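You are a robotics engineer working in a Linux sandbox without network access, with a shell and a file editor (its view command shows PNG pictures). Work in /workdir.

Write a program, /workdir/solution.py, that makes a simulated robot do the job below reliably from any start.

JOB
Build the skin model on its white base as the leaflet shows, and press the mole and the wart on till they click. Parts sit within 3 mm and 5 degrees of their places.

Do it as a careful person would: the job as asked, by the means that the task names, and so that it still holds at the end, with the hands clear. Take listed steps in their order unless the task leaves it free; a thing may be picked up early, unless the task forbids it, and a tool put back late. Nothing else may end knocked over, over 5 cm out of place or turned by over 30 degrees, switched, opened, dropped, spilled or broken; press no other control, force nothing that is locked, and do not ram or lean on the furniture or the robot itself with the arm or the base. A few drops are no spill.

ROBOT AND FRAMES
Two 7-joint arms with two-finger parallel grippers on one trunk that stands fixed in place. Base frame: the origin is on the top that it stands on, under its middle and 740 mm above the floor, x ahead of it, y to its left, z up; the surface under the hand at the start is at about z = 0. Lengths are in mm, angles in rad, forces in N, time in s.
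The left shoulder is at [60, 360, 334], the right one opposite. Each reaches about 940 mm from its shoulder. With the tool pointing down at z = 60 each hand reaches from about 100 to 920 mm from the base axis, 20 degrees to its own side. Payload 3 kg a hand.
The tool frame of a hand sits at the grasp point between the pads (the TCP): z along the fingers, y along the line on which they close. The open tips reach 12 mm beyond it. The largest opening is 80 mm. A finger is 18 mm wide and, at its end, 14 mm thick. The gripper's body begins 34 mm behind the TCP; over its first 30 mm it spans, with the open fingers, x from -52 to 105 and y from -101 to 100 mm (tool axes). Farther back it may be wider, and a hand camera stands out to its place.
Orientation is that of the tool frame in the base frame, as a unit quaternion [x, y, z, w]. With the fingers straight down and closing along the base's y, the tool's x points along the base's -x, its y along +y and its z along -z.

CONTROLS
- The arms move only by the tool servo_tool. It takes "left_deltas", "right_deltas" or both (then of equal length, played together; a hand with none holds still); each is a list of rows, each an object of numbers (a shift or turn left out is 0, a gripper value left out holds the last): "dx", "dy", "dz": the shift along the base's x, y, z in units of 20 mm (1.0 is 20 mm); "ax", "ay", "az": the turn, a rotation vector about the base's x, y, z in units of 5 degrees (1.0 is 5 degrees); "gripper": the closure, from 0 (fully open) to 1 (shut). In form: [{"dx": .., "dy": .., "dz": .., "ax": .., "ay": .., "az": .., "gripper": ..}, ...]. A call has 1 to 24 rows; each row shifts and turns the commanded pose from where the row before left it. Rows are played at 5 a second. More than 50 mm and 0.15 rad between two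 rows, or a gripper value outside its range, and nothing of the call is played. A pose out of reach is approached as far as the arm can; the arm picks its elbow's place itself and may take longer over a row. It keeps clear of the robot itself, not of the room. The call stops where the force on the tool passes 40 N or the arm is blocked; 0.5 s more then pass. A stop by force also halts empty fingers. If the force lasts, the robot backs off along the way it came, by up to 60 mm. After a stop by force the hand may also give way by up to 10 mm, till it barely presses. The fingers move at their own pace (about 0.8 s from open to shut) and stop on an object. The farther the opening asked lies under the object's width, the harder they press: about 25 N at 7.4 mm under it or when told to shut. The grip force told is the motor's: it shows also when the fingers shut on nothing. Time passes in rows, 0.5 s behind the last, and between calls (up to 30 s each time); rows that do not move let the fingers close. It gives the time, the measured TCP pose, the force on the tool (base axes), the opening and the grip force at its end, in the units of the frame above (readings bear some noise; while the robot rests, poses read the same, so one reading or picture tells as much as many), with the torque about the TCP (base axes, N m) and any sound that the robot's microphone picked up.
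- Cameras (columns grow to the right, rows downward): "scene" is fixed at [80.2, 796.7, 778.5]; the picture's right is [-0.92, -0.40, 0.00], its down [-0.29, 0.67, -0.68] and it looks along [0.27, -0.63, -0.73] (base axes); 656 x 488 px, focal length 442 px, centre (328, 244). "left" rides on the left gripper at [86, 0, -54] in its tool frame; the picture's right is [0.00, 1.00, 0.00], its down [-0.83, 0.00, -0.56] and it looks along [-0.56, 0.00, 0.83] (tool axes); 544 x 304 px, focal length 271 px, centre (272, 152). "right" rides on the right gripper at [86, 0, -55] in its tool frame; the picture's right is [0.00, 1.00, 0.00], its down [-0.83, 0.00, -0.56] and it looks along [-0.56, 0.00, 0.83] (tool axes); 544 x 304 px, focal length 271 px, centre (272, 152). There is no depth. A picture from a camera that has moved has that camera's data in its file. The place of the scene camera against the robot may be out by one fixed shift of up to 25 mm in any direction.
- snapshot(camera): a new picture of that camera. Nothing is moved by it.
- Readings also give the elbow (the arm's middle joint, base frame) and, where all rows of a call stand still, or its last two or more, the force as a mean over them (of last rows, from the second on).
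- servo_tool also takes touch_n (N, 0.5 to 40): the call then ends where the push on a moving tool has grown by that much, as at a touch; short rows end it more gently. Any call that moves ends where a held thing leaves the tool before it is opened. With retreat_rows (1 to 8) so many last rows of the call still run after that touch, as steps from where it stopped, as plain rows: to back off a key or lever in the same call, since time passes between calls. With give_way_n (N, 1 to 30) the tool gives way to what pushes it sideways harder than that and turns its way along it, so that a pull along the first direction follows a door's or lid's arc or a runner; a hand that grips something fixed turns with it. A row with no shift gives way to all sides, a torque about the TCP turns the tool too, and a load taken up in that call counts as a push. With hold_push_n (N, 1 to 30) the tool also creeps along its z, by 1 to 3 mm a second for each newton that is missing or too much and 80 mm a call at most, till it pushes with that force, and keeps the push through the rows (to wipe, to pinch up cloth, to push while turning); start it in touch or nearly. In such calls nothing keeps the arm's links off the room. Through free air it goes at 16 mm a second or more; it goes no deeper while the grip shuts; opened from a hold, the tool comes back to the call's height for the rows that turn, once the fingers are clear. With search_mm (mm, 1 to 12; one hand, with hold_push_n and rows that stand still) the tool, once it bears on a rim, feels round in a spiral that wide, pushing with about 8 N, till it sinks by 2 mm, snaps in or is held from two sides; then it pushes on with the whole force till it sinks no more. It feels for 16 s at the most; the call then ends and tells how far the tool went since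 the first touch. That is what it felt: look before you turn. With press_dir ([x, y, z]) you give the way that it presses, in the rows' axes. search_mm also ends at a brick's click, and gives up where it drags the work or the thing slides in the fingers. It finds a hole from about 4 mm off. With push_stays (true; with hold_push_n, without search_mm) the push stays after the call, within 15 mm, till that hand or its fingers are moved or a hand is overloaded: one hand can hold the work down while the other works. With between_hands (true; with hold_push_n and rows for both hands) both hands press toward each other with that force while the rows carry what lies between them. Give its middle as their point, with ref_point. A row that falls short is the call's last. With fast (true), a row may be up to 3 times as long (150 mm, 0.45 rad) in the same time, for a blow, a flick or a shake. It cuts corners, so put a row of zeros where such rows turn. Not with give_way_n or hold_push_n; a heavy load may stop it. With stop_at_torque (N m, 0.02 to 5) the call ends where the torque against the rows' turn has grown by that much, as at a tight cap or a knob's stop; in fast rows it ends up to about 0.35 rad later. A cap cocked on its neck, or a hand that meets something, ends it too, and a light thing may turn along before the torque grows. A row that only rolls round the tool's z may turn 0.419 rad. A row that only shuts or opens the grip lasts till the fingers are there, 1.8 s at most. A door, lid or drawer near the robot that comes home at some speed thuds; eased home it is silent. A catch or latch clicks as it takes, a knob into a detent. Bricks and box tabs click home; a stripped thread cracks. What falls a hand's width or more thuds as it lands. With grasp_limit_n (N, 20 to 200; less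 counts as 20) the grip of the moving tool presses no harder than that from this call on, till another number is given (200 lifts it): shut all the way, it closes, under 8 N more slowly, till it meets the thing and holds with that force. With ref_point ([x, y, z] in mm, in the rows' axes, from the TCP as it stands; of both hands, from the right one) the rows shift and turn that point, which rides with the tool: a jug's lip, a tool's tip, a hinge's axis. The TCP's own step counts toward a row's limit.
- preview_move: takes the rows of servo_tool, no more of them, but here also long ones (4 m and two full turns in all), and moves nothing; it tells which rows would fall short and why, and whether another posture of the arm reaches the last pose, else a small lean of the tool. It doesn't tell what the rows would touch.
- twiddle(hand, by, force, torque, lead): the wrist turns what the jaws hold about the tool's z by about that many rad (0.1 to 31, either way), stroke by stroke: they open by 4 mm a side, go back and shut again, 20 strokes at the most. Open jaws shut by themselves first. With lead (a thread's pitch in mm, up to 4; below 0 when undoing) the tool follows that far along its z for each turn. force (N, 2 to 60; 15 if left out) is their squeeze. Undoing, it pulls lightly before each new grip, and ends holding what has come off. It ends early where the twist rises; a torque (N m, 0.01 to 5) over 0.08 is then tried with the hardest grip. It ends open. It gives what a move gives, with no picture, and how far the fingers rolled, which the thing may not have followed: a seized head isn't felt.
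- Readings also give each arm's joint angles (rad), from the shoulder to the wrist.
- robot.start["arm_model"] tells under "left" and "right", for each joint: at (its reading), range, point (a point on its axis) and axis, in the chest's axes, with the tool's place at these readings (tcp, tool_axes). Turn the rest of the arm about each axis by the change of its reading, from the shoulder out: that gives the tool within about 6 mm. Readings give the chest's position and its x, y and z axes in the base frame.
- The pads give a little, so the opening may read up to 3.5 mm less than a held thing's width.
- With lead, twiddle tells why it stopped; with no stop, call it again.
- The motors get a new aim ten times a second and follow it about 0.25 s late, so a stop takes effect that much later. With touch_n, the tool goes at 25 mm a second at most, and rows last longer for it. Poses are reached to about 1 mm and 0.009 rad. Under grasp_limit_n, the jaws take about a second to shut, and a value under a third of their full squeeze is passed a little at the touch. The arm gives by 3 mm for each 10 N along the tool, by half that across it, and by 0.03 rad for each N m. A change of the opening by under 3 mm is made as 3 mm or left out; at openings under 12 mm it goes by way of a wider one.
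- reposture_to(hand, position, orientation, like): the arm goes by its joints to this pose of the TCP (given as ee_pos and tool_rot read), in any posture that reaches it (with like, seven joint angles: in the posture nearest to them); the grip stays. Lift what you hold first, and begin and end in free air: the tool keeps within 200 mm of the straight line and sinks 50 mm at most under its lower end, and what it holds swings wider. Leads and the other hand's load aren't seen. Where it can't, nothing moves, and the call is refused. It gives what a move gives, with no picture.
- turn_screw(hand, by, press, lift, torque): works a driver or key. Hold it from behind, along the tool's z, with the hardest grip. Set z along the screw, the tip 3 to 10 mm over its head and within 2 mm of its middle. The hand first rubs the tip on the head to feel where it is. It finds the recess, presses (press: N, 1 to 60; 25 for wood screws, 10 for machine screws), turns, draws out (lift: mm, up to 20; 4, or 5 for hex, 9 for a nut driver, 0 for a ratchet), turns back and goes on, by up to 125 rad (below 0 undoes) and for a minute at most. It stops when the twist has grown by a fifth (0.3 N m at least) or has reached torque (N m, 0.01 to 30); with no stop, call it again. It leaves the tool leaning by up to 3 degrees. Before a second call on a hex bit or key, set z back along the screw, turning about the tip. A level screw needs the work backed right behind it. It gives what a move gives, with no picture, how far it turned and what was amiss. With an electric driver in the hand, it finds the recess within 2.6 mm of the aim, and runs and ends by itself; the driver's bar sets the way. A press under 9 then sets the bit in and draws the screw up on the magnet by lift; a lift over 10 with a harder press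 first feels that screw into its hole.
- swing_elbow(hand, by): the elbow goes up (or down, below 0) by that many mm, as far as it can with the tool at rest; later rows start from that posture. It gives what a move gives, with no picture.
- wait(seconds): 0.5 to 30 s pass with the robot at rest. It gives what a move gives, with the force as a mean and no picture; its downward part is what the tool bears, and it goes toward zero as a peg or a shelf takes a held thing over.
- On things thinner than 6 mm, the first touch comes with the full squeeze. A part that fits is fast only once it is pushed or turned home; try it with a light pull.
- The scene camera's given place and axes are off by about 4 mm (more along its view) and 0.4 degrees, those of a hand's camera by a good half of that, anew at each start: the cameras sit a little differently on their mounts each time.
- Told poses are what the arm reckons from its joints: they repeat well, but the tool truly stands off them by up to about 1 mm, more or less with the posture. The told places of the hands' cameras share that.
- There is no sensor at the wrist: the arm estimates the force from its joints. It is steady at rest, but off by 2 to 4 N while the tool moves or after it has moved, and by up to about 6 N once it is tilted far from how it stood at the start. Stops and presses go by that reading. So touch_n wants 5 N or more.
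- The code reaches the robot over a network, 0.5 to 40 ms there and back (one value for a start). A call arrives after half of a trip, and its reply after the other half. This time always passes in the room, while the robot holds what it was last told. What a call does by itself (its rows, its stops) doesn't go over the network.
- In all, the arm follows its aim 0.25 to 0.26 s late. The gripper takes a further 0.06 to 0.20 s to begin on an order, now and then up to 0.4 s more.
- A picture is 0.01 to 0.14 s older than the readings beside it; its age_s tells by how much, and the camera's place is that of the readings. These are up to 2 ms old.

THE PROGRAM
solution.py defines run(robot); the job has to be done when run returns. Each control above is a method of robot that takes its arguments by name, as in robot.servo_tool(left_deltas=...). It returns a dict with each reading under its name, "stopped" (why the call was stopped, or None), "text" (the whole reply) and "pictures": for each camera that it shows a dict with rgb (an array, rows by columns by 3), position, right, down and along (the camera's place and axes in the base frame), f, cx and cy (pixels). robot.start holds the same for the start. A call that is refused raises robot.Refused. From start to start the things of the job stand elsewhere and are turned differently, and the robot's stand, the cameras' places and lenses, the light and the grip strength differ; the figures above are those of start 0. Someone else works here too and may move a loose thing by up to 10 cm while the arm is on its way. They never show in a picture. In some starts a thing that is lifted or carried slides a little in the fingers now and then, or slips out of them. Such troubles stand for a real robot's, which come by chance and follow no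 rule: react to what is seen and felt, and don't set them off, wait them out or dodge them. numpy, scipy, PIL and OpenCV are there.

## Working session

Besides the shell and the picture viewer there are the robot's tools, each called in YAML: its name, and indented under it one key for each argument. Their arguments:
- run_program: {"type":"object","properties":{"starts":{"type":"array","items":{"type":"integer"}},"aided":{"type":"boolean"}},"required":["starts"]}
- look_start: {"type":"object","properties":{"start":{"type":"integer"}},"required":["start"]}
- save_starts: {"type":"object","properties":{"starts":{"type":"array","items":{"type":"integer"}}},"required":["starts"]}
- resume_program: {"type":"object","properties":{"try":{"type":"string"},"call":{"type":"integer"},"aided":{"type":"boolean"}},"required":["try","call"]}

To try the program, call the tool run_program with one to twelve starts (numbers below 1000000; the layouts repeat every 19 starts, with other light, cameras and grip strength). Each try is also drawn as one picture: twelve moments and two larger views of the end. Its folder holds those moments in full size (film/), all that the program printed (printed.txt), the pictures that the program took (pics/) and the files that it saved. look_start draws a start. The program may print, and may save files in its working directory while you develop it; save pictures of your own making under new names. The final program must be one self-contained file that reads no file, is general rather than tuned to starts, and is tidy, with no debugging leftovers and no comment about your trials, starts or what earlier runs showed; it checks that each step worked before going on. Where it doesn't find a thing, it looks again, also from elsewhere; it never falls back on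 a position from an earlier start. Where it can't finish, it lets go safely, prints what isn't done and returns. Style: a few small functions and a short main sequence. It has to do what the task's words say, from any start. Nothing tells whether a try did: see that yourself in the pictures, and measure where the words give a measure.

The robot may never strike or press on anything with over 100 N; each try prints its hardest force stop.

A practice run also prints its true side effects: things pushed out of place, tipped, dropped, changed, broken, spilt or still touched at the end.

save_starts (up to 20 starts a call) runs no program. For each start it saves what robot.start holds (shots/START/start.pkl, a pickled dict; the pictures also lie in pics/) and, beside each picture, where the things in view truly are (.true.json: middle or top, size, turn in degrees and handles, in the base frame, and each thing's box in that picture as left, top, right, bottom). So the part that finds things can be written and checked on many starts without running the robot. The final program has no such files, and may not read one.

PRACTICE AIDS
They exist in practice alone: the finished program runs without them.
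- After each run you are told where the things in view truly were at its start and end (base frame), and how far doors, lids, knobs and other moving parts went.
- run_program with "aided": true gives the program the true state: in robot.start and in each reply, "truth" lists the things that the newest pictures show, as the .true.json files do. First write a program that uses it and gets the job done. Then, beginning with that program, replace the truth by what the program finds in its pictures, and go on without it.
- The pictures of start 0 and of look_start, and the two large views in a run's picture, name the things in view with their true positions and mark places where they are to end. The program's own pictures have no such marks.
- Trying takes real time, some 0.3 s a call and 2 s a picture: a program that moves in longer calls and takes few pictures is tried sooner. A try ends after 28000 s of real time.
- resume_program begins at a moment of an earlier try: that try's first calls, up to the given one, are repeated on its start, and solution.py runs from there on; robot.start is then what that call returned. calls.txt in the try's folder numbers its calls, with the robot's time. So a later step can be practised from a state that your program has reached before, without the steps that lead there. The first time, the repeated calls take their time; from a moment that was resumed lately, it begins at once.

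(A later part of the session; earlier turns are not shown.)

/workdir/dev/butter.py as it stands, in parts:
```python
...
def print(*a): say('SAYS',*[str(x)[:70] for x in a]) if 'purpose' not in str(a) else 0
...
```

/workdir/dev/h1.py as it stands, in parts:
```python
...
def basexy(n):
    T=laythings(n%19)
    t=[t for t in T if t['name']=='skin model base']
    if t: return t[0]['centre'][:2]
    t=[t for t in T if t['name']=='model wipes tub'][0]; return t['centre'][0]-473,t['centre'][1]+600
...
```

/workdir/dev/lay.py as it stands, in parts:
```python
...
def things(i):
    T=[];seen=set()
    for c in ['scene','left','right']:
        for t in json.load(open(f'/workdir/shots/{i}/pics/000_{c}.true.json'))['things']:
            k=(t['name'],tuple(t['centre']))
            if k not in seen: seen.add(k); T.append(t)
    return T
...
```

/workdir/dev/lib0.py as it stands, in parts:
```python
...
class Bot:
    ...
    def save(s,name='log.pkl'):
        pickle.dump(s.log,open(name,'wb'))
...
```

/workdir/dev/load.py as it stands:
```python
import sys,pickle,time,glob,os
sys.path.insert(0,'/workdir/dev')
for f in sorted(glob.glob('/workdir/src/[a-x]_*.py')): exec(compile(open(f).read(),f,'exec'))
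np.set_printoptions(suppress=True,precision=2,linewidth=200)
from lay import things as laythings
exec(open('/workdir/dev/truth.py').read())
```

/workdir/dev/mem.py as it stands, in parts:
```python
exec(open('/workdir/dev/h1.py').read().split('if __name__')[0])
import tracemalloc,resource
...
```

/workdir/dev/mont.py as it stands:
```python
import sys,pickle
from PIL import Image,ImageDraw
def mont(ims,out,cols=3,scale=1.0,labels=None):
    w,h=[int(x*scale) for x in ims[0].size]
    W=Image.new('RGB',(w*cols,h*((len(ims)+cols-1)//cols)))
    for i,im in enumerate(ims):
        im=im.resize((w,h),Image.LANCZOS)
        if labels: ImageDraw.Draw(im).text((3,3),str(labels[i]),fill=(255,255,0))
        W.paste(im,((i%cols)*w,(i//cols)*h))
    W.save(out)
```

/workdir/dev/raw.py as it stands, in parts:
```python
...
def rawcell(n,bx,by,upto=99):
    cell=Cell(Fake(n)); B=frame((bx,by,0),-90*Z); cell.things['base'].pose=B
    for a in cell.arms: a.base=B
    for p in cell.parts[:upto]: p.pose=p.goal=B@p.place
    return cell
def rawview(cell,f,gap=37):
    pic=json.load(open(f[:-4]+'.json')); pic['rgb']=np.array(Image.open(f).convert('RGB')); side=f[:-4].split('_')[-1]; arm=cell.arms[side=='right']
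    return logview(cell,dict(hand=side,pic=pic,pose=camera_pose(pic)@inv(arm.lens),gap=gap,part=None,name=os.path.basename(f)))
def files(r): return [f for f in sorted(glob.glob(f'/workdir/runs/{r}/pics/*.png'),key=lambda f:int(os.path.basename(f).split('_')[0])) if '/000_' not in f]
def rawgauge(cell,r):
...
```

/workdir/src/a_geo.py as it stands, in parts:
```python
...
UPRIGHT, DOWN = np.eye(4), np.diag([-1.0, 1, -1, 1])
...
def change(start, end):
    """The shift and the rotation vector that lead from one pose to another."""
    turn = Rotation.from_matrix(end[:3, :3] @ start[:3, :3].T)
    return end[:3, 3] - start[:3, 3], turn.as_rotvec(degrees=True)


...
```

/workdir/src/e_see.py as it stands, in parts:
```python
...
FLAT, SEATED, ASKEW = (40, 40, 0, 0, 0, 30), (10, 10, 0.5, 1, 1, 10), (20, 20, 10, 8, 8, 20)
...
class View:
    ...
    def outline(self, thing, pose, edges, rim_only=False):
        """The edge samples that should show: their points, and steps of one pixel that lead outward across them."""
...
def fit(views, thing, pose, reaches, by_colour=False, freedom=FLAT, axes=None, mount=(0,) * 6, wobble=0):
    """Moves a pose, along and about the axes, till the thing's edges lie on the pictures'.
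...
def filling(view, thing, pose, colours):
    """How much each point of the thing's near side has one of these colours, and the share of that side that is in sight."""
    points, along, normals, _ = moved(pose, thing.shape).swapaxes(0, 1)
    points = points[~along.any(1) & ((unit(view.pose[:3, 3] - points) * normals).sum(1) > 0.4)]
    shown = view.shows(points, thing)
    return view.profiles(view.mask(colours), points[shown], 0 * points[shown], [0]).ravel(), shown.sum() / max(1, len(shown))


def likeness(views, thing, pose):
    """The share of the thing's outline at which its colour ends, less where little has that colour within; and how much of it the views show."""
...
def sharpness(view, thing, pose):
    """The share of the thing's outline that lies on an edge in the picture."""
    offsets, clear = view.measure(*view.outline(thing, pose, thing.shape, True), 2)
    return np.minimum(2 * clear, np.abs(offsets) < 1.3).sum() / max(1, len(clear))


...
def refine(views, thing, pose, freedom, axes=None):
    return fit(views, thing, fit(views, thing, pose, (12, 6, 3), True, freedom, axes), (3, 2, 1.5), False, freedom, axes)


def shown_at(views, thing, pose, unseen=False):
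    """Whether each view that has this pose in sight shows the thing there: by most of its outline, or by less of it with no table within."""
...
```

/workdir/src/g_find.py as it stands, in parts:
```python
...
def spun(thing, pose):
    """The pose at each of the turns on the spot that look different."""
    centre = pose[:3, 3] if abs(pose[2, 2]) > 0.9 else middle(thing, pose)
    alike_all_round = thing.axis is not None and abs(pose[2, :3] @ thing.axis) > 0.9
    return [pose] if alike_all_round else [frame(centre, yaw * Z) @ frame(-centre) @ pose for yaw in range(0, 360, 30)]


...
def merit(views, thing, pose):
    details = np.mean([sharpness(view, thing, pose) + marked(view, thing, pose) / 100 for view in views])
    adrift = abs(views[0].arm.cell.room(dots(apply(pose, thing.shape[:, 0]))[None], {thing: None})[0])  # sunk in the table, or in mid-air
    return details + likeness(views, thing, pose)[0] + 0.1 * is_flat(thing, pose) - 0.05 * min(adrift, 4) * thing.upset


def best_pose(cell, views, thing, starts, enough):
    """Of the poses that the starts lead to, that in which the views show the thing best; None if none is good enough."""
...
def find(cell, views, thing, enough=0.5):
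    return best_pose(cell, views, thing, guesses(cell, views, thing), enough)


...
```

```bash
cd /workdir && cat src/d_move.py src/f_plan.py; cat dev/h1.py
```

```text
class Arm(Chain):
    """One arm: plans ways that keep clear of all that is known, and moves along them."""

    SWINGS = (0, 0.7, -0.7, 1.3, -1.3)
    parked = np.array([0.3, -0.7, 0, 1.6, 0, 1, 0])  # folded over its own shoulder, whose narrow side faces the table

    def __init__(self, cell, side):
        super().__init__(cell.robot.start, side)
        self.cell, self.side = cell, side
        self.load = self.hold = None  # the thing in the fingers, and its pose in the tool frame
        self.first_hold = self.first_seen = None  # that pose when it was taken: as reckoned, and as the camera showed it
        self.way_back = None  # to where the load was taken from
        self.base = None  # the pose of the model's base, as this arm measures it
        self.lens = inv(self.pose) @ camera_pose(cell.now['pictures'][side])
        self.mount = UPRIGHT  # how the camera sits off its told pose
        self.setbacks = []  # tool poses at which a step went wrong

    def reading(self, name):
        return np.array(self.cell.now[f'{self.side}_{name}'])

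    @property
    def joints(self):
        return self.reading('joint angles')

    @property
    def pose(self):
        return frame(self.reading('ee_pos'), Rotation.from_quat(self.reading('tool_rot')).as_rotvec(degrees=True))

    @property
    def other(self):
        return next(arm for arm in self.cell.arms if arm is not self)

    def outline(self):
        hand = hand_balls(self.reading('finger_gap'))
        if self.load:
            hand = np.vstack([hand, dots(apply(self.hold, self.load.hull))])
        return hand

    def room(self, q, hand, other_q, elsewhere={}, floor=0):
        """The clearance of each posture, with the other arm at other_q."""
        shoulder, links, wrist = self.body(q, hand)
        fixed = np.concatenate(self.other.body(other_q[None], hand_balls(80)[::6]), 1)[0] + [0, 0, 0, 25]
        moving = np.concatenate([links, wrist], 1)
        return np.min([gaps_between(wrist, self.stand), gaps_between(wrist, shoulder) - 22, gaps_between(moving, np.vstack([self.other.stand, fixed])),
                       self.cell.room(moving, elsewhere), (wrist[..., 2] - wrist[..., 3]).min(1) - max(floor, self.cell.floor)], 0)

    def reach(self, lane, hands, elsewhere={}, need=1.5):
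        """For each way through the poses of lane, the best posture at its last pose and its cost; inf where none is clear."""
        count = len(lane[0])
        which, hands = np.arange(count), np.broadcast_to(hands, (count, *hands.shape[-2:]))
        for poses in lane:
            which = which[self.cell.room(placed(poses[which], hands[which]), elsewhere) > need]
        swings = np.r_[self.SWINGS, np.full(self.cell.effort, np.nan)]
        q, which = np.tile(swings, len(which)), np.repeat(which, len(swings))
        q, cost = self.seeds(lane[0][which], q), np.zeros(len(which))
        q = np.where(np.isnan(q[:, :1]), self.cell.random.uniform(self.low, self.high, q.shape), q)
        for poses in lane:
            q, good = self.inverse(poses[which], q, 20 + self.cell.effort if poses is lane[0] else 6)
            q, which, cost = q[good], which[good], cost[good]
            room = self.room(q, hands[which], self.other.parked, elsewhere)
            strain = np.maximum(0, 0.25 - np.minimum(q - self.low, self.high - q)).sum(1)
            cost = np.maximum(cost, 6 / np.clip(room, 1.5, 30) + 5 * strain + 0.5 * np.abs(q[:, 2]) + 0.3 * np.abs(q[:, 4]))
            q, which, cost = q[room > need], which[room > need], cost[room > need]
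        cost = cost + 0.1 * np.abs(q - self.joints).sum(1)
        for setback in self.setbacks:
            cost += 3 * (norm((lane[-1][which] - setback) / [1, 1, 1, 200], axis=(1, 2)) < 0.8)
        best, costs, order = np.zeros((count, 7)), np.full(count, np.inf), np.argsort(-cost)
        best[which[order]], costs[which[order]] = q[order], cost[order]
        return best, costs

    def route(self, goal, attempt=0):
        """Postures from here to the goal, with a clear straight line in joint space from each to the next.

        A load is carried low. Each further attempt allows a higher and a narrower way.
        """
        hand, ends = self.outline(), np.array([self.joints, goal])
        slack = self.room(ends, hand, self.other.joints, floor=30) - 2

        def clear(q):
            return self.room(q, hand, self.other.joints, floor=30) > np.minimum(20 - 2 * attempt, (slack + 80 * norm(q[:, None] - ends, axis=2)).min(1))
        line = np.linspace(*ends, 5)
        lifted = [self.inverse(raised(self.forward(line)[0], by), line, 8)[0] for by in (30, 70, 120, 220)]
        scatter = [self.cell.random.normal(lifted[1], spread) for spread in np.linspace(0.1, 0.55, 16)]
        nodes = np.clip(np.vstack([*lifted, *scatter]), self.low, self.high)
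        heights = (self.forward(nodes)[0][:, 2, 3] - self.forward(ends)[0][:, 2, 3].max()) * bool(self.load)
        nodes = np.vstack([ends, nodes[clear(nodes) & (heights < 50 + 8 * attempt ** 2)]])
        lengths, checked = norm((nodes[:, None] - nodes) * [3, 3, 2, 2, 1, 1, 0.5], axis=2) + 0.3, set()
        for _ in range(300):
            before, path = dijkstra(lengths, indices=1, return_predecessors=True)[1], [0]
            while path[-1] not in (1, -9999):
                path.append(before[path[-1]])
            if path[-1] != 1:
                break
            for a, b in zip(path, path[1:]):
                steps = 2 + int(norm((nodes[a] - nodes[b]) * [3, 3, 2, 2, 1, 1, 0.5]) / 0.07)
                if (a, b) not in checked and not clear(np.linspace(nodes[a], nodes[b], steps)).all():
                    lengths[a, b] = lengths[b, a] = 0
                    break
                checked.add((a, b))
            else:
                return nodes[path]
        if attempt == 7:
            self.setbacks.append(self.forward(goal[None])[0][0])
            raise Trouble(f'the {self.side} arm has no clear way')
        return self.route(goal, attempt + 1)

    def travel(self, goal):
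        if goal is not self.parked:
            self.other.park()
        way = self.route(goal)
        for start, end in zip(way, way[1:]):
            stops = np.linspace(start, end, 2 + int(np.abs(end - start)[:6].max() / 0.7))
            for here, there in zip(stops, stops[1:]):
                self.swing(here, there)

    def swing(self, start, end):
        """Goes by the joints, or along the same tool poses where the robot refuses that."""
        poses = self.forward(np.linspace(start, end, 24))[0]
        try:
            self.check(self.cell.call('reposture_to', hand=self.side, position=poses[-1, :3, 3].tolist(), like=end.tolist(),
                                      orientation=Rotation.from_matrix(poses[-1, :3, :3]).as_quat().tolist()))
        except self.cell.robot.Refused:
            for pose in poses[[5, 11, 17, 23]]:
                self.go(pose, 25)

    def check(self, reply):
        if reply['stopped']:
            raise Trouble(f"the {self.side} arm stopped: {reply['stopped']}")

    def servo(self, rows, **options):
        return self.cell.call('servo_tool', **{f'{self.side}_deltas': rows}, **options)

    def shift(self, by, turn=(0, 0, 0), pace=12, **options):
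        """Moves in a straight line, by pace mm a row. Returns the last reply."""
        count = 1 + int(max(norm(by) / pace, norm(turn) / 4))
        row = dict(zip(('dx', 'dy', 'dz', 'ax', 'ay', 'az'), (np.r_[np.divide(by, 20), np.divide(turn, 5)] / count).tolist()))
        for done in range(0, count, 24):
            reply = self.servo([row] * min(24, count - done), **options)
            if reply['stopped']:
                break
        return reply

    def go(self, target, pace=12):
        self.check(self.shift(*change(self.pose, target), pace))
        if norm(change(self.pose, target)[0]) > 6:
            raise Trouble(f'the {self.side} arm falls short')

    def settle(self, target):
        """Goes to the target as closely as the joints allow."""
        self.go(target)
        for _ in range(2):
            shift, turn = change(self.pose, target)
            if norm(shift[:2]) > 0.5 or norm(turn) > 0.4:
                self.check(self.shift(shift, turn))

    def sink(self, height, pace, touch=13):
        """Feels its way straight down to a height; tells whether nothing was in the way."""
        for _ in range(6):
            before = self.pose[2, 3]
            if before < height + 0.8 or not self.shift((height - before) * Z, pace=pace, touch_n=touch)['stopped']:
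                return True
            if self.pose[2, 3] > before - 0.5:
                break
        return False

    def rise(self, height):
        if height > self.pose[2, 3] + 1:
            self.check(self.shift((height - self.pose[2, 3]) * Z, pace=4))

    def leave(self, height):
        """Goes straight up to a height and then back along the fingers."""
        self.rise(height)
        self.check(self.shift(-55 * self.pose[:3, 2]))

    def fingers(self, gap):
        self.servo([{'gripper': float(np.clip(1 - gap / 80, 0, 1))}, {}])

    def pinches(self):
        """Shuts the fingers; tells whether something is between them."""
        self.fingers(0)
        return self.reading('finger_gap') > 2.5

    def look(self):
        return View(self, self.cell.call('snapshot', camera=self.side)['pictures'][self.side])

    def park(self):
        if np.abs(self.parked - self.joints).max() > 0.15:
            self.travel(self.parked)


class Cell:
    """The robot, its latest readings and all that is known of the table."""

    def __init__(self, robot):
        self.robot, self.now = robot, dict(robot.start)
        self.arms = [Arm(self, 'left'), Arm(self, 'right')]
        self.storeys = the_storeys()
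        self.parts = sum(self.storeys, [])
        for part in self.parts:
            part.grips, part.turning = ([grip for grip in grips if gaps_to(part, inv(grip.pose), hand_balls(grip.width + 7)[None]) > 1.5]
                                        for grips in (part.grips, part.turning))
        self.things = {thing.name: thing for thing in self.parts + the_fixtures()}
        self.floor = 0  # the hands stay above this height while the table is not known
        self.effort = 0  # how many random postures are tried beside the usual ones
        self.clicked = False
        self.random = np.random.default_rng(0)

    def room(self, spheres, elsewhere={}):
        """How far each batch of balls is from the table and all on it. elsewhere gives other poses for things, or None."""
        gaps = [(spheres[..., 2] - spheres[..., 3]).min(1), gaps_between(spheres, MAST)]
        for thing in self.things.values():
            pose = elsewhere.get(thing, thing.pose)
            gaps += [] if pose is None else [gaps_to(thing, pose, spheres)]
        return np.min(gaps, 0)

    def boxes(self, but=None):
        return [(thing.pose @ at, half) for thing in self.things.values() if thing.pose is not None and thing is not but for at, half in thing.solids]

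    def call(self, control, **arguments):
        reply = getattr(self.robot, control)(**arguments)
        self.now.update(reply)
        heard = str(reply.get('heard'))
        self.clicked = 'pop' not in heard and (self.clicked or 'snap' in heard or 'click' in heard)
        return reply


def lane(poses, rise, drops=0):
    """The tool poses on the way out from grips: straight up, then back along the fingers."""
    low, top = poses + np.multiply.outer(drops, frame(Z) - UPRIGHT), raised(poses, rise)
    return [low, (low + top) / 2, top, top @ frame(-55 * Z)]


# ---------------------------------------------------------------- choosing arms and grips

Option = namedtuple('Option', 'cost grip posture')  # the posture is that from which the hand goes in
Way = namedtuple('Way', 'cost arm grip spread start target end drop final')  # start and end are the postures over the two ends
TO_LEAVE = 8  # by how much the fingers open beyond the part's width to let it go; to take it, by the way's spread


def over_base(cell, part, pose):
    x, y, _ = np.abs(apply(inv(cell.things['base'].pose), middle(part, pose)[None])[0])
    return x < 105 and y < 50


def headroom(cell, part, pose):
    """How far the part has to go straight up to come free from this pose."""
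    return part.travel + max(0, (part.place - pose)[2, 3]) if over_base(cell, part, pose) else part.lift


def options(arm, part, grips, pose, rise, spread, drops=0):
    """For each kind of grip, the best one that the arm can reach on the part at this pose; the cheapest kinds first."""
    tools, hands = pose @ np.array([grip.pose for grip in grips]), np.array([hand_balls(grip.width + spread) for grip in grips])
    poses, shut = lane(tools, rise, drops), np.array([hand_balls(grip.width) for grip in grips])
    postures, costs = arm.reach(poses, hands, {part: pose})
    costs, best = np.where(arm.cell.room(placed(poses[0], shut), {part: None}) > 0, costs + [grip.cost / 2 for grip in grips], np.inf), {}
    for i in np.argsort(costs)[:np.isfinite(costs).sum()]:
        best.setdefault(grips[i].kind, Option(costs[i], grips[i], postures[i]))
    return best


def free_spots(cell, part, stance):
    """Poses in which the part could have this stance on the table, clear of everything."""
    stance = frame(-middle(part, stance) * (1, 1, 0)) @ stance
    spots = np.array([frame((x, y, 0), yaw * Z) for x, y, yaw in grid(range(250, 551, 50), range(-450, 451, 50), range(0, 360, 45))])
    outline = np.c_[apply(stance, part.hull)[::3, :2], np.full((len(part.hull[::3]), 2), (45, 40))]
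    spots = spots[cell.room(placed(spots, outline), {part: None}) > 1]
    return spots[np.argsort(norm(spots[:, :2, 3] - (part.pose[:2, 3] + (400, 0)) / 2, axis=1) + cell.random.uniform(0, 300, len(spots)))[:100]] @ stance


def free_holes(cell, part):
    """Poses in which a hair could stand: turned any way, in its follicle or on the rest."""
    base, rest = cell.things['base'].pose, cell.things['rest'].pose
    seats = [base @ part.place] + [rest @ seat for seat in part.seats if rest is not None]
    free = [seat for seat in seats if cell.room(placed(seat[None], balls(1, [0], [0], [50])), {part: None}) > 0]
    return np.array([seat @ frame(turn=yaw * Z) for seat in free for yaw in range(0, 360, 15)])


def clear_of_table(pose, grips):
    """The grips in which the hand stays above the table with the part at this pose, the cheapest first."""
    hands = placed(pose @ np.reshape([grip.pose for grip in grips], (-1, 4, 4)), hand_balls(40))
    return sorted((grip for grip, hand in zip(grips, hands) if (hand[:, 2] - hand[:, 3]).min() > 1), key=lambda grip: grip.cost)


def stages(cell, part):
    """Sets of poses in which the part could be set down on its way, the best first. With each, the grips that lead on to a better one."""
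    sets = [free_holes(cell, part)] if part.stances[0][2, 2] < 0.5 else []
    sets += [free_spots(cell, part, stance) for stance in part.stances if stance[2, 2] > part.pose[2, 2] - 0.5]
    better = []
    for spots in filter(len, sets):
        yield spots, clear_of_table(spots[0], better)
        better = better + clear_of_table(spots[0], part.grips + part.turning * is_flat(part, spots[0]))


def stage_costs(arm, part, spots, choices, spread, in_holes=False):
    """For each spot, the best of the first few options: its cost, the option and its posture."""
    choices = list(choices)[:600 // len(spots)]
    tools = (spots[:, None] @ np.array([choice.grip.pose for choice in choices])).reshape(-1, 4, 4)
    hands = np.tile([hand_balls(choice.grip.width + spread) for choice in choices], (len(spots), 1, 1))
    postures, costs = arm.reach(lane(tools, part.lift, [choice.grip.drop * in_holes for choice in choices] * len(spots)), hands, {part: None})
    costs = costs.reshape(len(spots), -1) + [choice.cost for choice in choices]
    best = costs.argmin(1)
    return costs.min(1), [choices[i] for i in best], postures.reshape(len(spots), -1, 7)[np.arange(len(spots)), best]


def relays(part, ups, onwards, spread, spots):
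    """Ways to set the part down at one of the spots, such that an arm can take it on from there by one of its onward options."""
    grips = {grip.kind: grip for grip in clear_of_table(spots[0], part.grips + part.turning)[::-1]}
    downs = {arm: [up._replace(grip=grips[kind]) for kind, up in ups[arm].items() if kind in grips] for arm in ups}
    if any(downs.values()) and any(onwards.values()):
        onward = np.min([stage_costs(arm, part, spots, choices, 18)[0] for arm, choices in onwards.items() if choices], 0)
        in_holes = not is_flat(part, spots[0])
        for arm in (arm for arm in downs if downs[arm]):
            costs, best, postures = stage_costs(arm, part, raised(spots, 1), downs[arm], TO_LEAVE, in_holes)
            i = np.argmin(costs + onward)
            up, down = ups[arm][best[i].grip.kind], best[i].grip
            target = spots[i] @ down.pose @ inv(up.grip.pose)
            yield Way(costs[i] + onward[i], arm, up.grip, spread, up.posture, target, postures[i], down.drop * in_holes, False)


def ways(cell, part, spread):
    grips, drops = part.grips + part.turning * part.upset, [grip.drop for grip in part.grips]
    ups = {arm: options(arm, part, grips, part.pose, headroom(cell, part, part.pose), spread) for arm in cell.arms}
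    homes = {arm: options(arm, part, part.grips, arm.base @ part.place, part.travel, TO_LEAVE, drops) for arm in cell.arms}
    found = [Way(up.cost + home.cost, arm, up.grip, spread, up.posture,
                 arm.base @ part.place @ home.grip.pose @ inv(up.grip.pose), home.posture, up.grip.drop, True)
             for arm in cell.arms for kind, up in ups[arm].items() if (home := homes[arm].get(kind))]
    retaken = {arm: [home._replace(cost=home.cost + home.grip.cost / 2 + 0.5) for home in homes[arm].values()] for arm in cell.arms}
    for spots, turning in [] if any(way.cost < 9 for way in found) else stages(cell, part):
        onwards = {arm: [Option(0, grip, None) for grip in turning] or retaken[arm] for arm in cell.arms}
        found += [way for way in relays(part, ups, onwards, spread, spots) if way.cost < np.inf]
        if found:
            break
    return found


def choose(cell, part):
    """The best way to bring the part to its place, or at least nearer to it; None where no grip reaches it."""
    for cell.effort, spread in (0, 18), (25, 18), (25, 7):
        found = ways(cell, part, spread)
        cell.effort = 0
        if found:
            return min(found, key=lambda way: way.cost)
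    return None


def openings(cell, part):
    """Shifts by which the part can slide, those that lead most into the open first."""
    body, centre, found = dots(apply(part.pose, part.shape[::3, 0]) + 3 * Z), middle(part, part.pose) * (1, 1, 0), []
    for heading, length in grid(range(0, 360, 15), (50, 110)):
        shift = length * frame(turn=heading * Z)[:3, 0]
        if cell.room(body + dots(np.linspace(0.1 * shift, shift, 10))[:, None], {part: None}).min() > 0:
            space = cell.room(dots(centre + shift + np.outer((45, 120), Z))[:, None], {part: None}).sum()
            found.append((space - norm(centre + shift - 400 * X) / 4 + cell.random.uniform(0, 15), shift))
    return [shift for _, shift in sorted(found, key=lambda entry: -entry[0])]


def best_reach(cell, part, poses, gap, extra=0):
    """Of the ways through these poses, the arm, last posture and index of the cheapest; None where none is clear."""
    postures, costs = zip(*(arm.reach(poses, hand_balls(gap), {part: None}) for arm in cell.arms))
    side, best = np.unravel_index(np.add(costs, extra).argmin(), np.shape(costs))
    return (cell.arms[side], postures[side][best], best) if costs[side][best] < np.inf else None


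def choose_drag(cell, part):
    """An arm, its posture and the tool pose with which the shut fingers can draw the part along by its top, and the shift."""
    points, along, normals, _ = moved(part.pose, part.shape).swapaxes(0, 1)
    tops = cell.random.permutation(points[~along.any(1) & (normals[:, 2] > 0.9)])[:12]
    tools = np.array([touching(aimed(top, heading, tilt), top) for top in tops for heading, tilt in grid(range(0, 360, 15), (0, 20, 40))])
    for shift in openings(cell, part)[:12] if len(tops) else []:
        poses = [*lane(frame(shift) @ tools, 25)[::-1], frame(shift / 2) @ tools, *lane(tools, 25)]
        off_centre = norm(tools[:, :2, 3] - points.mean(0)[:2] - shift[:2] / 5, axis=1)
        if found := best_reach(cell, part, poses, 0, off_centre / 15 + 8 * tools[:, 2, 2]):
            arm, posture, best = found
            return arm, posture, tools[best], shift
    raise Trouble(f'no hand gets at the {part.name}')
exec(open('/workdir/dev/raw.py').read())
def basexy(n):
    T=laythings(n%19)
    t=[t for t in T if t['name']=='skin model base']
    if t: return t[0]['centre'][:2]
    t=[t for t in T if t['name']=='model wipes tub'][0]; return t['centre'][0]-473,t['centre'][1]+600
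def hairviews(cell,r,name,last=30):
    p=cell.things[name]; V=[rawview(cell,f,30) for f in files(r)[-last:]]
    d=np.array([norm(v.pixels(middle(p,p.goal)[None])[0]-v.centre) for v in V])
    i=max(i for i in range(len(V)-3) if d[i:i+4].max()<16); return V[i:i+4]
if __name__=='__main__':
  for r in sys.argv[1:]:
    n=int(r.split('start')[-1]); bx,by=basexy(n)
    cell=rawcell(n,bx,by); rawgauge(cell,r); out=[]
    for name in ('left hair','right hair'):
        vs=hairviews(cell,r,name)
        p=cell.things[name]; arm=vs[0].arm; goal=arm.base@p.place
        pose=refine(vs,p,goal,SEATED); s2,t2=change(goal,pose)
        pose=fit(vs,p,pose,(3,2,1.5,1.5),False,ASKEW); s,t=change(goal,pose)
        out.append('%s%d %s %s tot %.1f | seated %s'%(arm.side[0],len(vs),s,t,norm(t),t2))
    print(r,*out,sep='  ||  ',flush=True)
```

```bash
cd /workdir && python3 - <<'E'
from PIL import Image, ImageDraw
import glob
fs=sorted(glob.glob('runs/044_start136/pics/*.png'))
sel=fs[-82:-52]
W=Image.new('RGB',(363*5,203*6))
for i,f in enumerate(sel):
    im=Image.open(f).convert('RGB').resize((363,203)); ImageDraw.Draw(im).text((3,3),f.split('/')[-1],fill=(255,255,0)); W.paste(im,((i%5)*363,(i//5)*203))
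W.save('/tmp/m.png')
E
sed -n 500,545p runs/044_start136/calls.txt | tr '\n' ';'; cat dev/raw.py
```

```text
500 821.7 s reposture_to;501 821.7 s snapshot;502 823.3 s servo_tool;503 823.4 s snapshot;504 824.1 s servo_tool;505 824.9 s servo_tool;506 825.6 s servo_tool;507 828.9 s servo_tool;508 830.6 s servo_tool;509 830.6 s snapshot;510 832.0 s servo_tool;511 832.0 s snapshot;512 835.2 s servo_tool;513 836.8 s servo_tool;514 839.0 s reposture_to;515 841.2 s reposture_to;516 842.7 s reposture_to;517 843.8 s servo_tool;518 843.8 s snapshot;519 845.1 s servo_tool;520 848.3 s servo_tool;521 851.4 s servo_tool;522 854.3 s servo_tool;523 856.3 s servo_tool;524 859.2 s servo_tool;525 860.7 s servo_tool;526 862.6 s reposture_to;527 862.6 s snapshot;528 865.3 s reposture_to;529 865.3 s snapshot;530 871.4 s reposture_to;531 871.4 s snapshot;532 875.4 s reposture_to;533 879.3 s reposture_to;534 879.3 s snapshot;535 883.5 s reposture_to;536 886.4 s reposture_to;537 888.7 s reposture_to;538 890.1 s reposture_to;539 891.7 s reposture_to;540 891.7 s snapshot;541 895.0 s reposture_to;542 895.1 s snapshot;543 900.4 s reposture_to;544 900.4 s snapshot;545 904.4 s reposture_to;# views from the pictures of a run without a log
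exec(open('/workdir/dev/vis.py').read())
import json
def rawcell(n,bx,by,upto=99):
    cell=Cell(Fake(n)); B=frame((bx,by,0),-90*Z); cell.things['base'].pose=B
    for a in cell.arms: a.base=B
    for p in cell.parts[:upto]: p.pose=p.goal=B@p.place
    return cell
def rawview(cell,f,gap=37):
    pic=json.load(open(f[:-4]+'.json')); pic['rgb']=np.array(Image.open(f).convert('RGB')); side=f[:-4].split('_')[-1]; arm=cell.arms[side=='right']
    return logview(cell,dict(hand=side,pic=pic,pose=camera_pose(pic)@inv(arm.lens),gap=gap,part=None,name=os.path.basename(f)))
def files(r): return [f for f in sorted(glob.glob(f'/workdir/runs/{r}/pics/*.png'),key=lambda f:int(os.path.basename(f).split('_')[0])) if '/000_' not in f]
def rawgauge(cell,r):
    base=cell.things['base']; keep=[p.pose for p in cell.parts]
    for p in cell.parts: p.pose=None
    V=[rawview(cell,f,80) for f in files(r)[10:22]]
    for a in cell.arms:
        vs=[v for v in V if v.arm is a and norm(v.pixels(base.pose[None,:3,3]+30*Z)[0]-v.centre)<25]
        if vs: a.base=calibrate(vs,base)
    for p,k in zip(cell.parts,keep): p.pose=k
```

View /tmp/m.png

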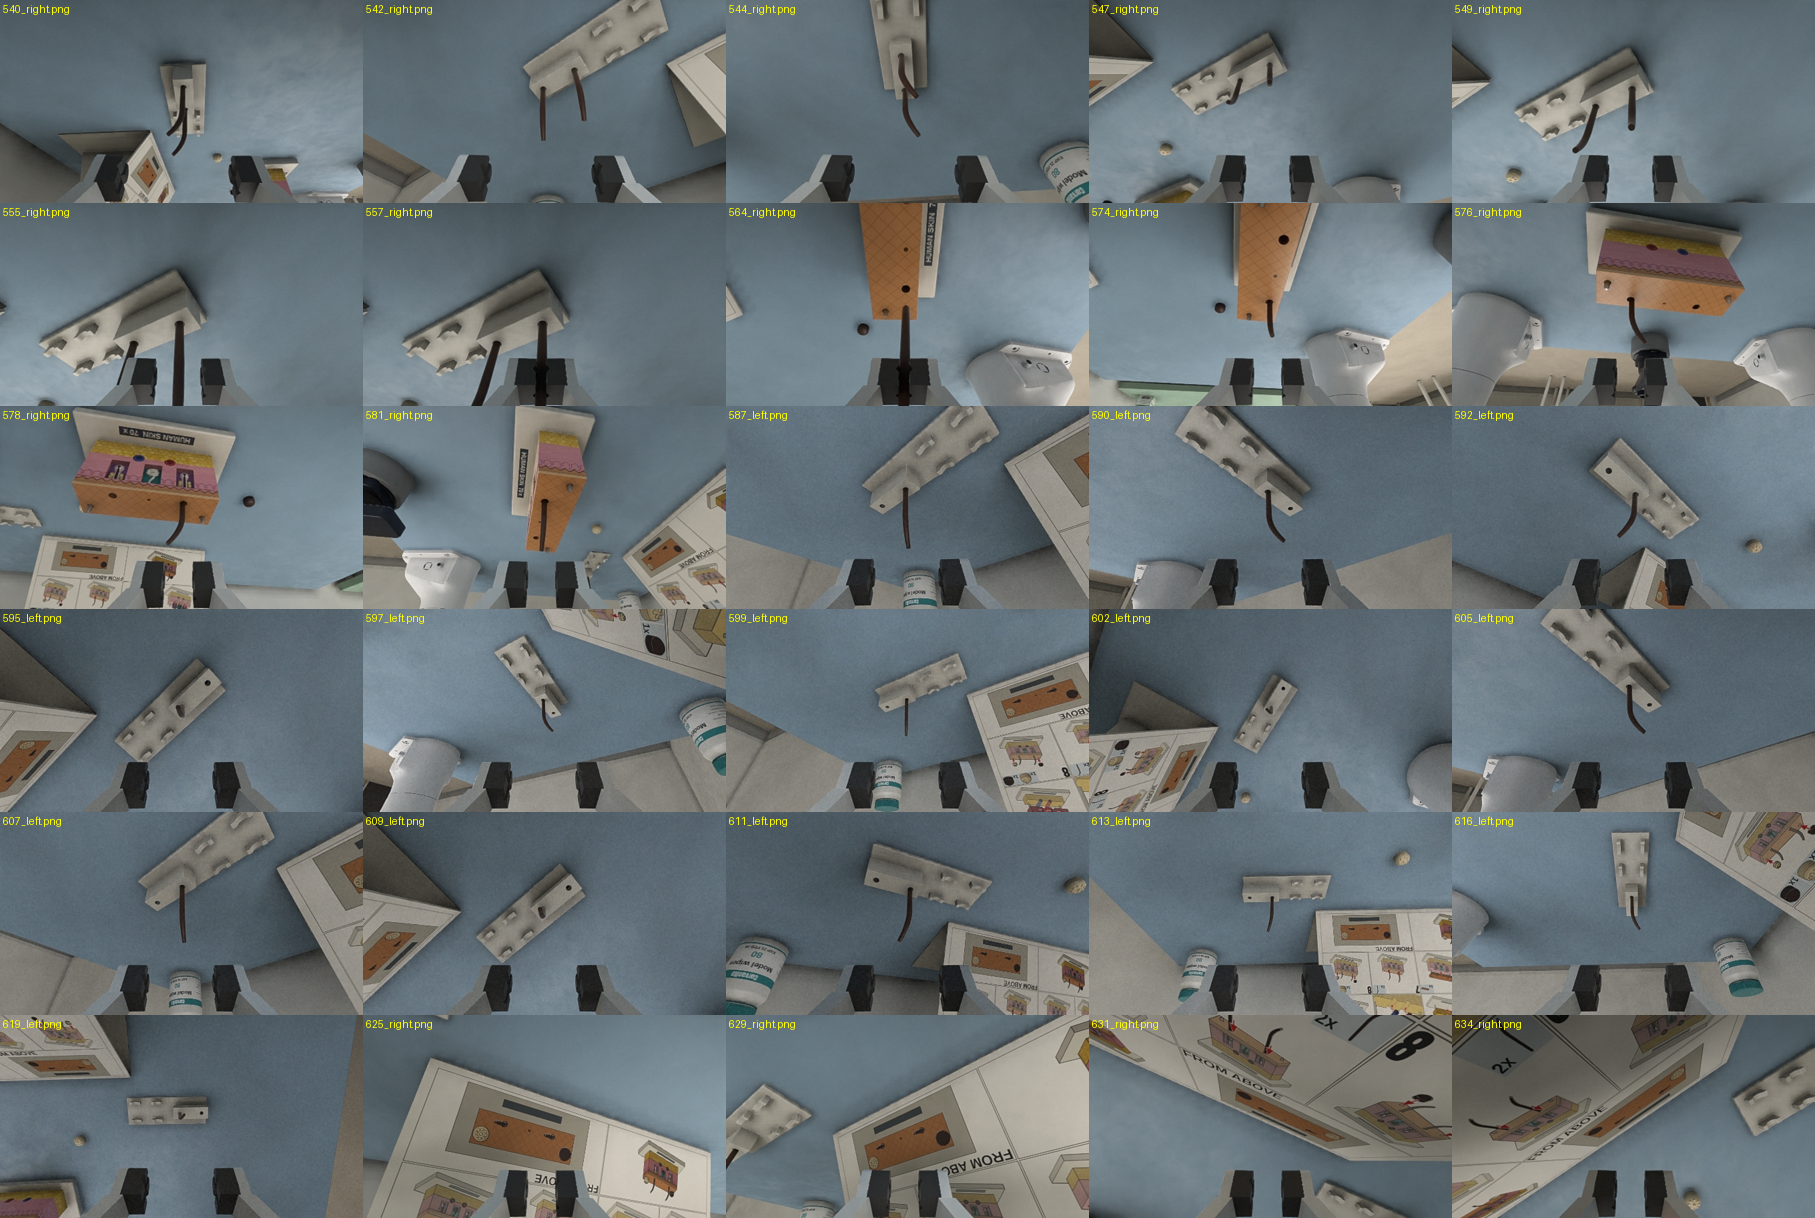

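```bash
cd /workdir && cat dev/vis.py | head -80; cat > dev/k1.py <<'E'
exec(open('/workdir/dev/h1.py').read().split('if __name__')[0])
r='044_start136'; n=136; bx,by=basexy(n)
cell=rawcell(n,bx,by,9); rawgauge(cell,r)
F={int(os.path.basename(f).split('_')[0]):f for f in files(r)}
V0=[rawview(cell,f,80) for f in files(r)[:10]]
for nm in ('leaflet','tub','rest'):
    t=cell.things[nm]; t.pose=find(cell,V0,t); print(nm,t.pose[:3,3] if t.pose is not None else None)
rest=cell.things['rest']; p=cell.things['right hair']
A=[rawview(cell,F[i],58) for i in (587,590,592,595)]
B=[rawview(cell,F[i],58) for i in (605,607,609,611)]
C=[rawview(cell,F[i],58) for i in (613,616,619)]
D=[rawview(cell,F[i],58) for i in (597,599,602)]
E=[rawview(cell,F[i],15) for i in (625,629,631,634)]
rest.pose=best_pose(cell,A+D,rest,spun(rest,rest.pose),0)
def show(vs,pose):
    for v in vs:
        table,seen=filling(v,p,pose,'table')
        pts,_=v.outline(p,pose,p.shape,True)
        print('   ',v.name,'seen %.2f n %d table %.2f sharp %.2f like %.2f rim %d'%(seen,len(table),table.mean() if len(table) else -1,sharpness(v,p,pose),likeness([v],p,pose)[0],len(pts)),shown_at([v],p,pose))
if __name__=='__main__':
  for vs in A,B:
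    pose=find(cell,vs,p); pose=fit(vs,p,pose,(3,2,2),freedom=(3,3,2,4,4,20),wobble=0.4); print(change(UPRIGHT,pose)); show(vs,pose)
  p.pose=pose; p.upset=True
  good=pose
  pose=find(cell,C,p); print('upset find',change(UPRIGHT,pose),merit(C,p,pose),merit(C,p,refine(C,p,good,ASKEW))); show(C,pose); show(C,refine(C,p,good,ASKEW))
  pose=refine(E,p,pose,ASKEW); show(E,pose)
E
python3 dev/k1.py
```

```text
exec(open('/workdir/dev/load.py').read())
from PIL import Image
from mont import mont
class Fake:
    class Refused(Exception): pass
    def __init__(s,i): s.start=pickle.load(open(f'/workdir/shots/{i%19}/start.pkl','rb'))
def logview(cell,l):
    arm=cell.arms[l['hand']=='right']
    cell.now[arm.side+'_ee_pos']=l['pose'][:3,3]; cell.now[arm.side+'_tool_rot']=Rotation.from_matrix(l['pose'][:3,:3]).as_quat(); cell.now[arm.side+'_finger_gap']=l['gap']
    v=View(arm,l['pic']); v.log=l; return v
PAL=np.array([dict(table=(90,120,150),white=(255,255,255),beige=(220,190,120),brown=(110,50,20),black=(0,0,0),yellow=(255,230,0),orange=(255,120,0),pink=(255,140,170),purple=(160,0,200),teal=(0,200,170),red=(255,0,0),blue=(0,0,255))[c[0]] for c in COLOURS],np.uint8)
def overlay(v,items,s=2,cls=False,gain=1.3):
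    im=cv2.resize(PAL[v.colours] if cls else np.clip(v.log['pic']['rgb']*gain,0,255).astype(np.uint8),None,fx=s,fy=s,interpolation=cv2.INTER_NEAREST if cls else cv2.INTER_CUBIC)
    for th,pose,*c in items:
        if pose is None or th.shape is None: continue
        P,S=v.outline(th,pose,th.shape if th.marks is None else np.vstack([th.shape,th.marks]))
        for u in (v.pixels(P)+.5)*s-.5: im[int(round(u[1])),int(round(u[0]))]=c[0] if c else (0,255,0)
    return Image.fromarray(im)
def loadrun(r):
    r=glob.glob(f'/workdir/runs/{r}')[0]; L=pickle.load(open(r+'/log.pkl','rb')); n=int(r.split('start')[-1]); cell=Cell(Fake(n))
    seen={}
    for t in [t for l in L for t in l['truth'] or []]+laythings(n%19): seen[(t['name'],tuple(t['centre']))]=t
    return cell,L,list(seen.values())
def err(th,pose,truth):
    c=[true_pose(t) for t in truth if t['name'] in TN and th.name in TN[t['name']]]
    if not c: return None
    T=min(c,key=lambda T:norm(T[:3,3]-pose[:3,3])); d,w=change(T,pose); y=w[2]
    if th.name in('artery','vein'): y=(np.degrees(np.arctan2(pose[1,1],pose[0,1])-np.arctan2(T[1,1],T[0,1]))+90)%180-90
    if th.name in('mole','wart','tub'): y=0
    return np.r_[T[:3,:3].T@d if th.name not in('mole','wart') else d,y]
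LAY=pickle.load(open('/workdir/dev/layouts.pkl','rb'))
RUNS={}
def state(r,i):
    "cell and view as at picture i of run r"
    if r not in RUNS:
        RUNS.clear(); RUNS[r]=(Cell(Fake(int(r.split('start')[-1]))),[l for f in sorted(glob.glob(f'/workdir/runs/{r}/log*.pkl')) for l in pickle.load(open(f,'rb'))])
    cell,L=RUNS[r]; l=L[i]
    for n,t in cell.things.items(): t.pose=l['things'][n]; t.goal=l['goals'][n]
    for a,m,b in zip(cell.arms,l['mounts'],l['bases']): a.mount=m; a.base=b; a.load=None
    v=logview(cell,l); v.arm.hold=l['hold']; return cell,v
def believed(cell,v):
    th=cell.things[v.log['part']]; return th,(v.log['pose']@v.log['hold'] if v.log['hold'] is not None else th.pose)
leaflet [659.14 -11.83   0.  ]
tub [ 746.94 -550.2    -0.  ]
rest [ 479.81 -286.68    0.  ]
(array([ 477.77, -315.82,    8.6 ]), array([  0.46,   1.34, -32.74]))Traceback (most recent call last):
  File "/workdir/dev/k1.py", line 22, in <module>
    pose=find(cell,vs,p); pose=fit(vs,p,pose,(3,2,2),freedom=(3,3,2,4,4,20),wobble=0.4); print(change(UPRIGHT,pose)); show(vs,pose)
                                                                                                                      ~~~~^^^^^^^^^
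  File "/workdir/dev/k1.py", line 19, in show
    print('   ',v.name,'seen %.2f n %d table %.2f sharp %.2f like %.2f rim %d'%(seen,len(table),table.mean() if len(table) else -1,sharpness(v,p,pose),likeness([v],p,pose)[0],len(pts)),shown_at([v],p,pose))
                ^^^^^^
AttributeError: 'View' object has no attribute 'name'
```

```bash
cd /workdir && sed -i "s/v\.name/v.log['name']/" dev/k1.py && python3 dev/k1.py
```

```text
leaflet [659.14 -11.83   0.  ]
tub [ 746.94 -550.2    -0.  ]
rest [ 479.81 -286.68    0.  ]
(array([ 477.77, -315.82,    8.6 ]), array([  0.46,   1.34, -32.74]))
    587_left.png seen 0.86 n 425 table 0.07 sharp 1.00 like 1.00 rim 119 True
    590_left.png seen 0.86 n 416 table 0.06 sharp 0.99 like 1.00 rim 103 True
    592_left.png seen 0.89 n 345 table 0.04 sharp 0.97 like 1.00 rim 147 True
    595_left.png seen 1.00 n 20 table 0.00 sharp 0.75 like 0.62 rim 500 True
(array([ 478.12, -315.84,    8.26]), array([  0.54,   1.19, -32.74]))
    605_left.png seen 0.86 n 397 table 0.06 sharp 0.99 like 1.00 rim 105 True
    607_left.png seen 0.86 n 413 table 0.04 sharp 1.00 like 1.00 rim 116 True
    609_left.png seen 1.00 n 21 table 0.00 sharp 0.72 like 0.70 rim 515 True
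    611_left.png seen 0.85 n 412 table 0.05 sharp 1.00 like 1.00 rim 122 True
upset find (array([ 478.35, -315.43,    8.64]), array([  1.13,   1.32, -31.87])) 1.7513795902089375 1.7510325366882706
    613_left.png seen 0.86 n 428 table 0.14 sharp 1.00 like 0.98 rim 100 True
    616_left.png seen 0.85 n 412 table 0.06 sharp 1.00 like 1.00 rim 140 True
    619_left.png seen 1.00 n 29 table 0.00 sharp 0.88 like 0.68 rim 416 True
    613_left.png seen 0.86 n 428 table 0.14 sharp 1.00 like 0.98 rim 100 True
    616_left.png seen 0.85 n 412 table 0.06 sharp 1.00 like 1.00 rim 141 True
    619_left.png seen 1.00 n 29 table 0.00 sharp 0.88 like 0.68 rim 418 True
    625_right.png seen 0.00 n 0 table -1.00 sharp 0.00 like 0.00 rim 0 False
    629_right.png seen 0.21 n 122 table 0.01 sharp 0.97 like 0.82 rim 22 True
    631_right.png seen 0.00 n 0 table -1.00 sharp 0.00 like 0.00 rim 0 False
    634_right.png seen 0.00 n 0 table -1.00 sharp 0.00 like 0.00 rim 0 False
```

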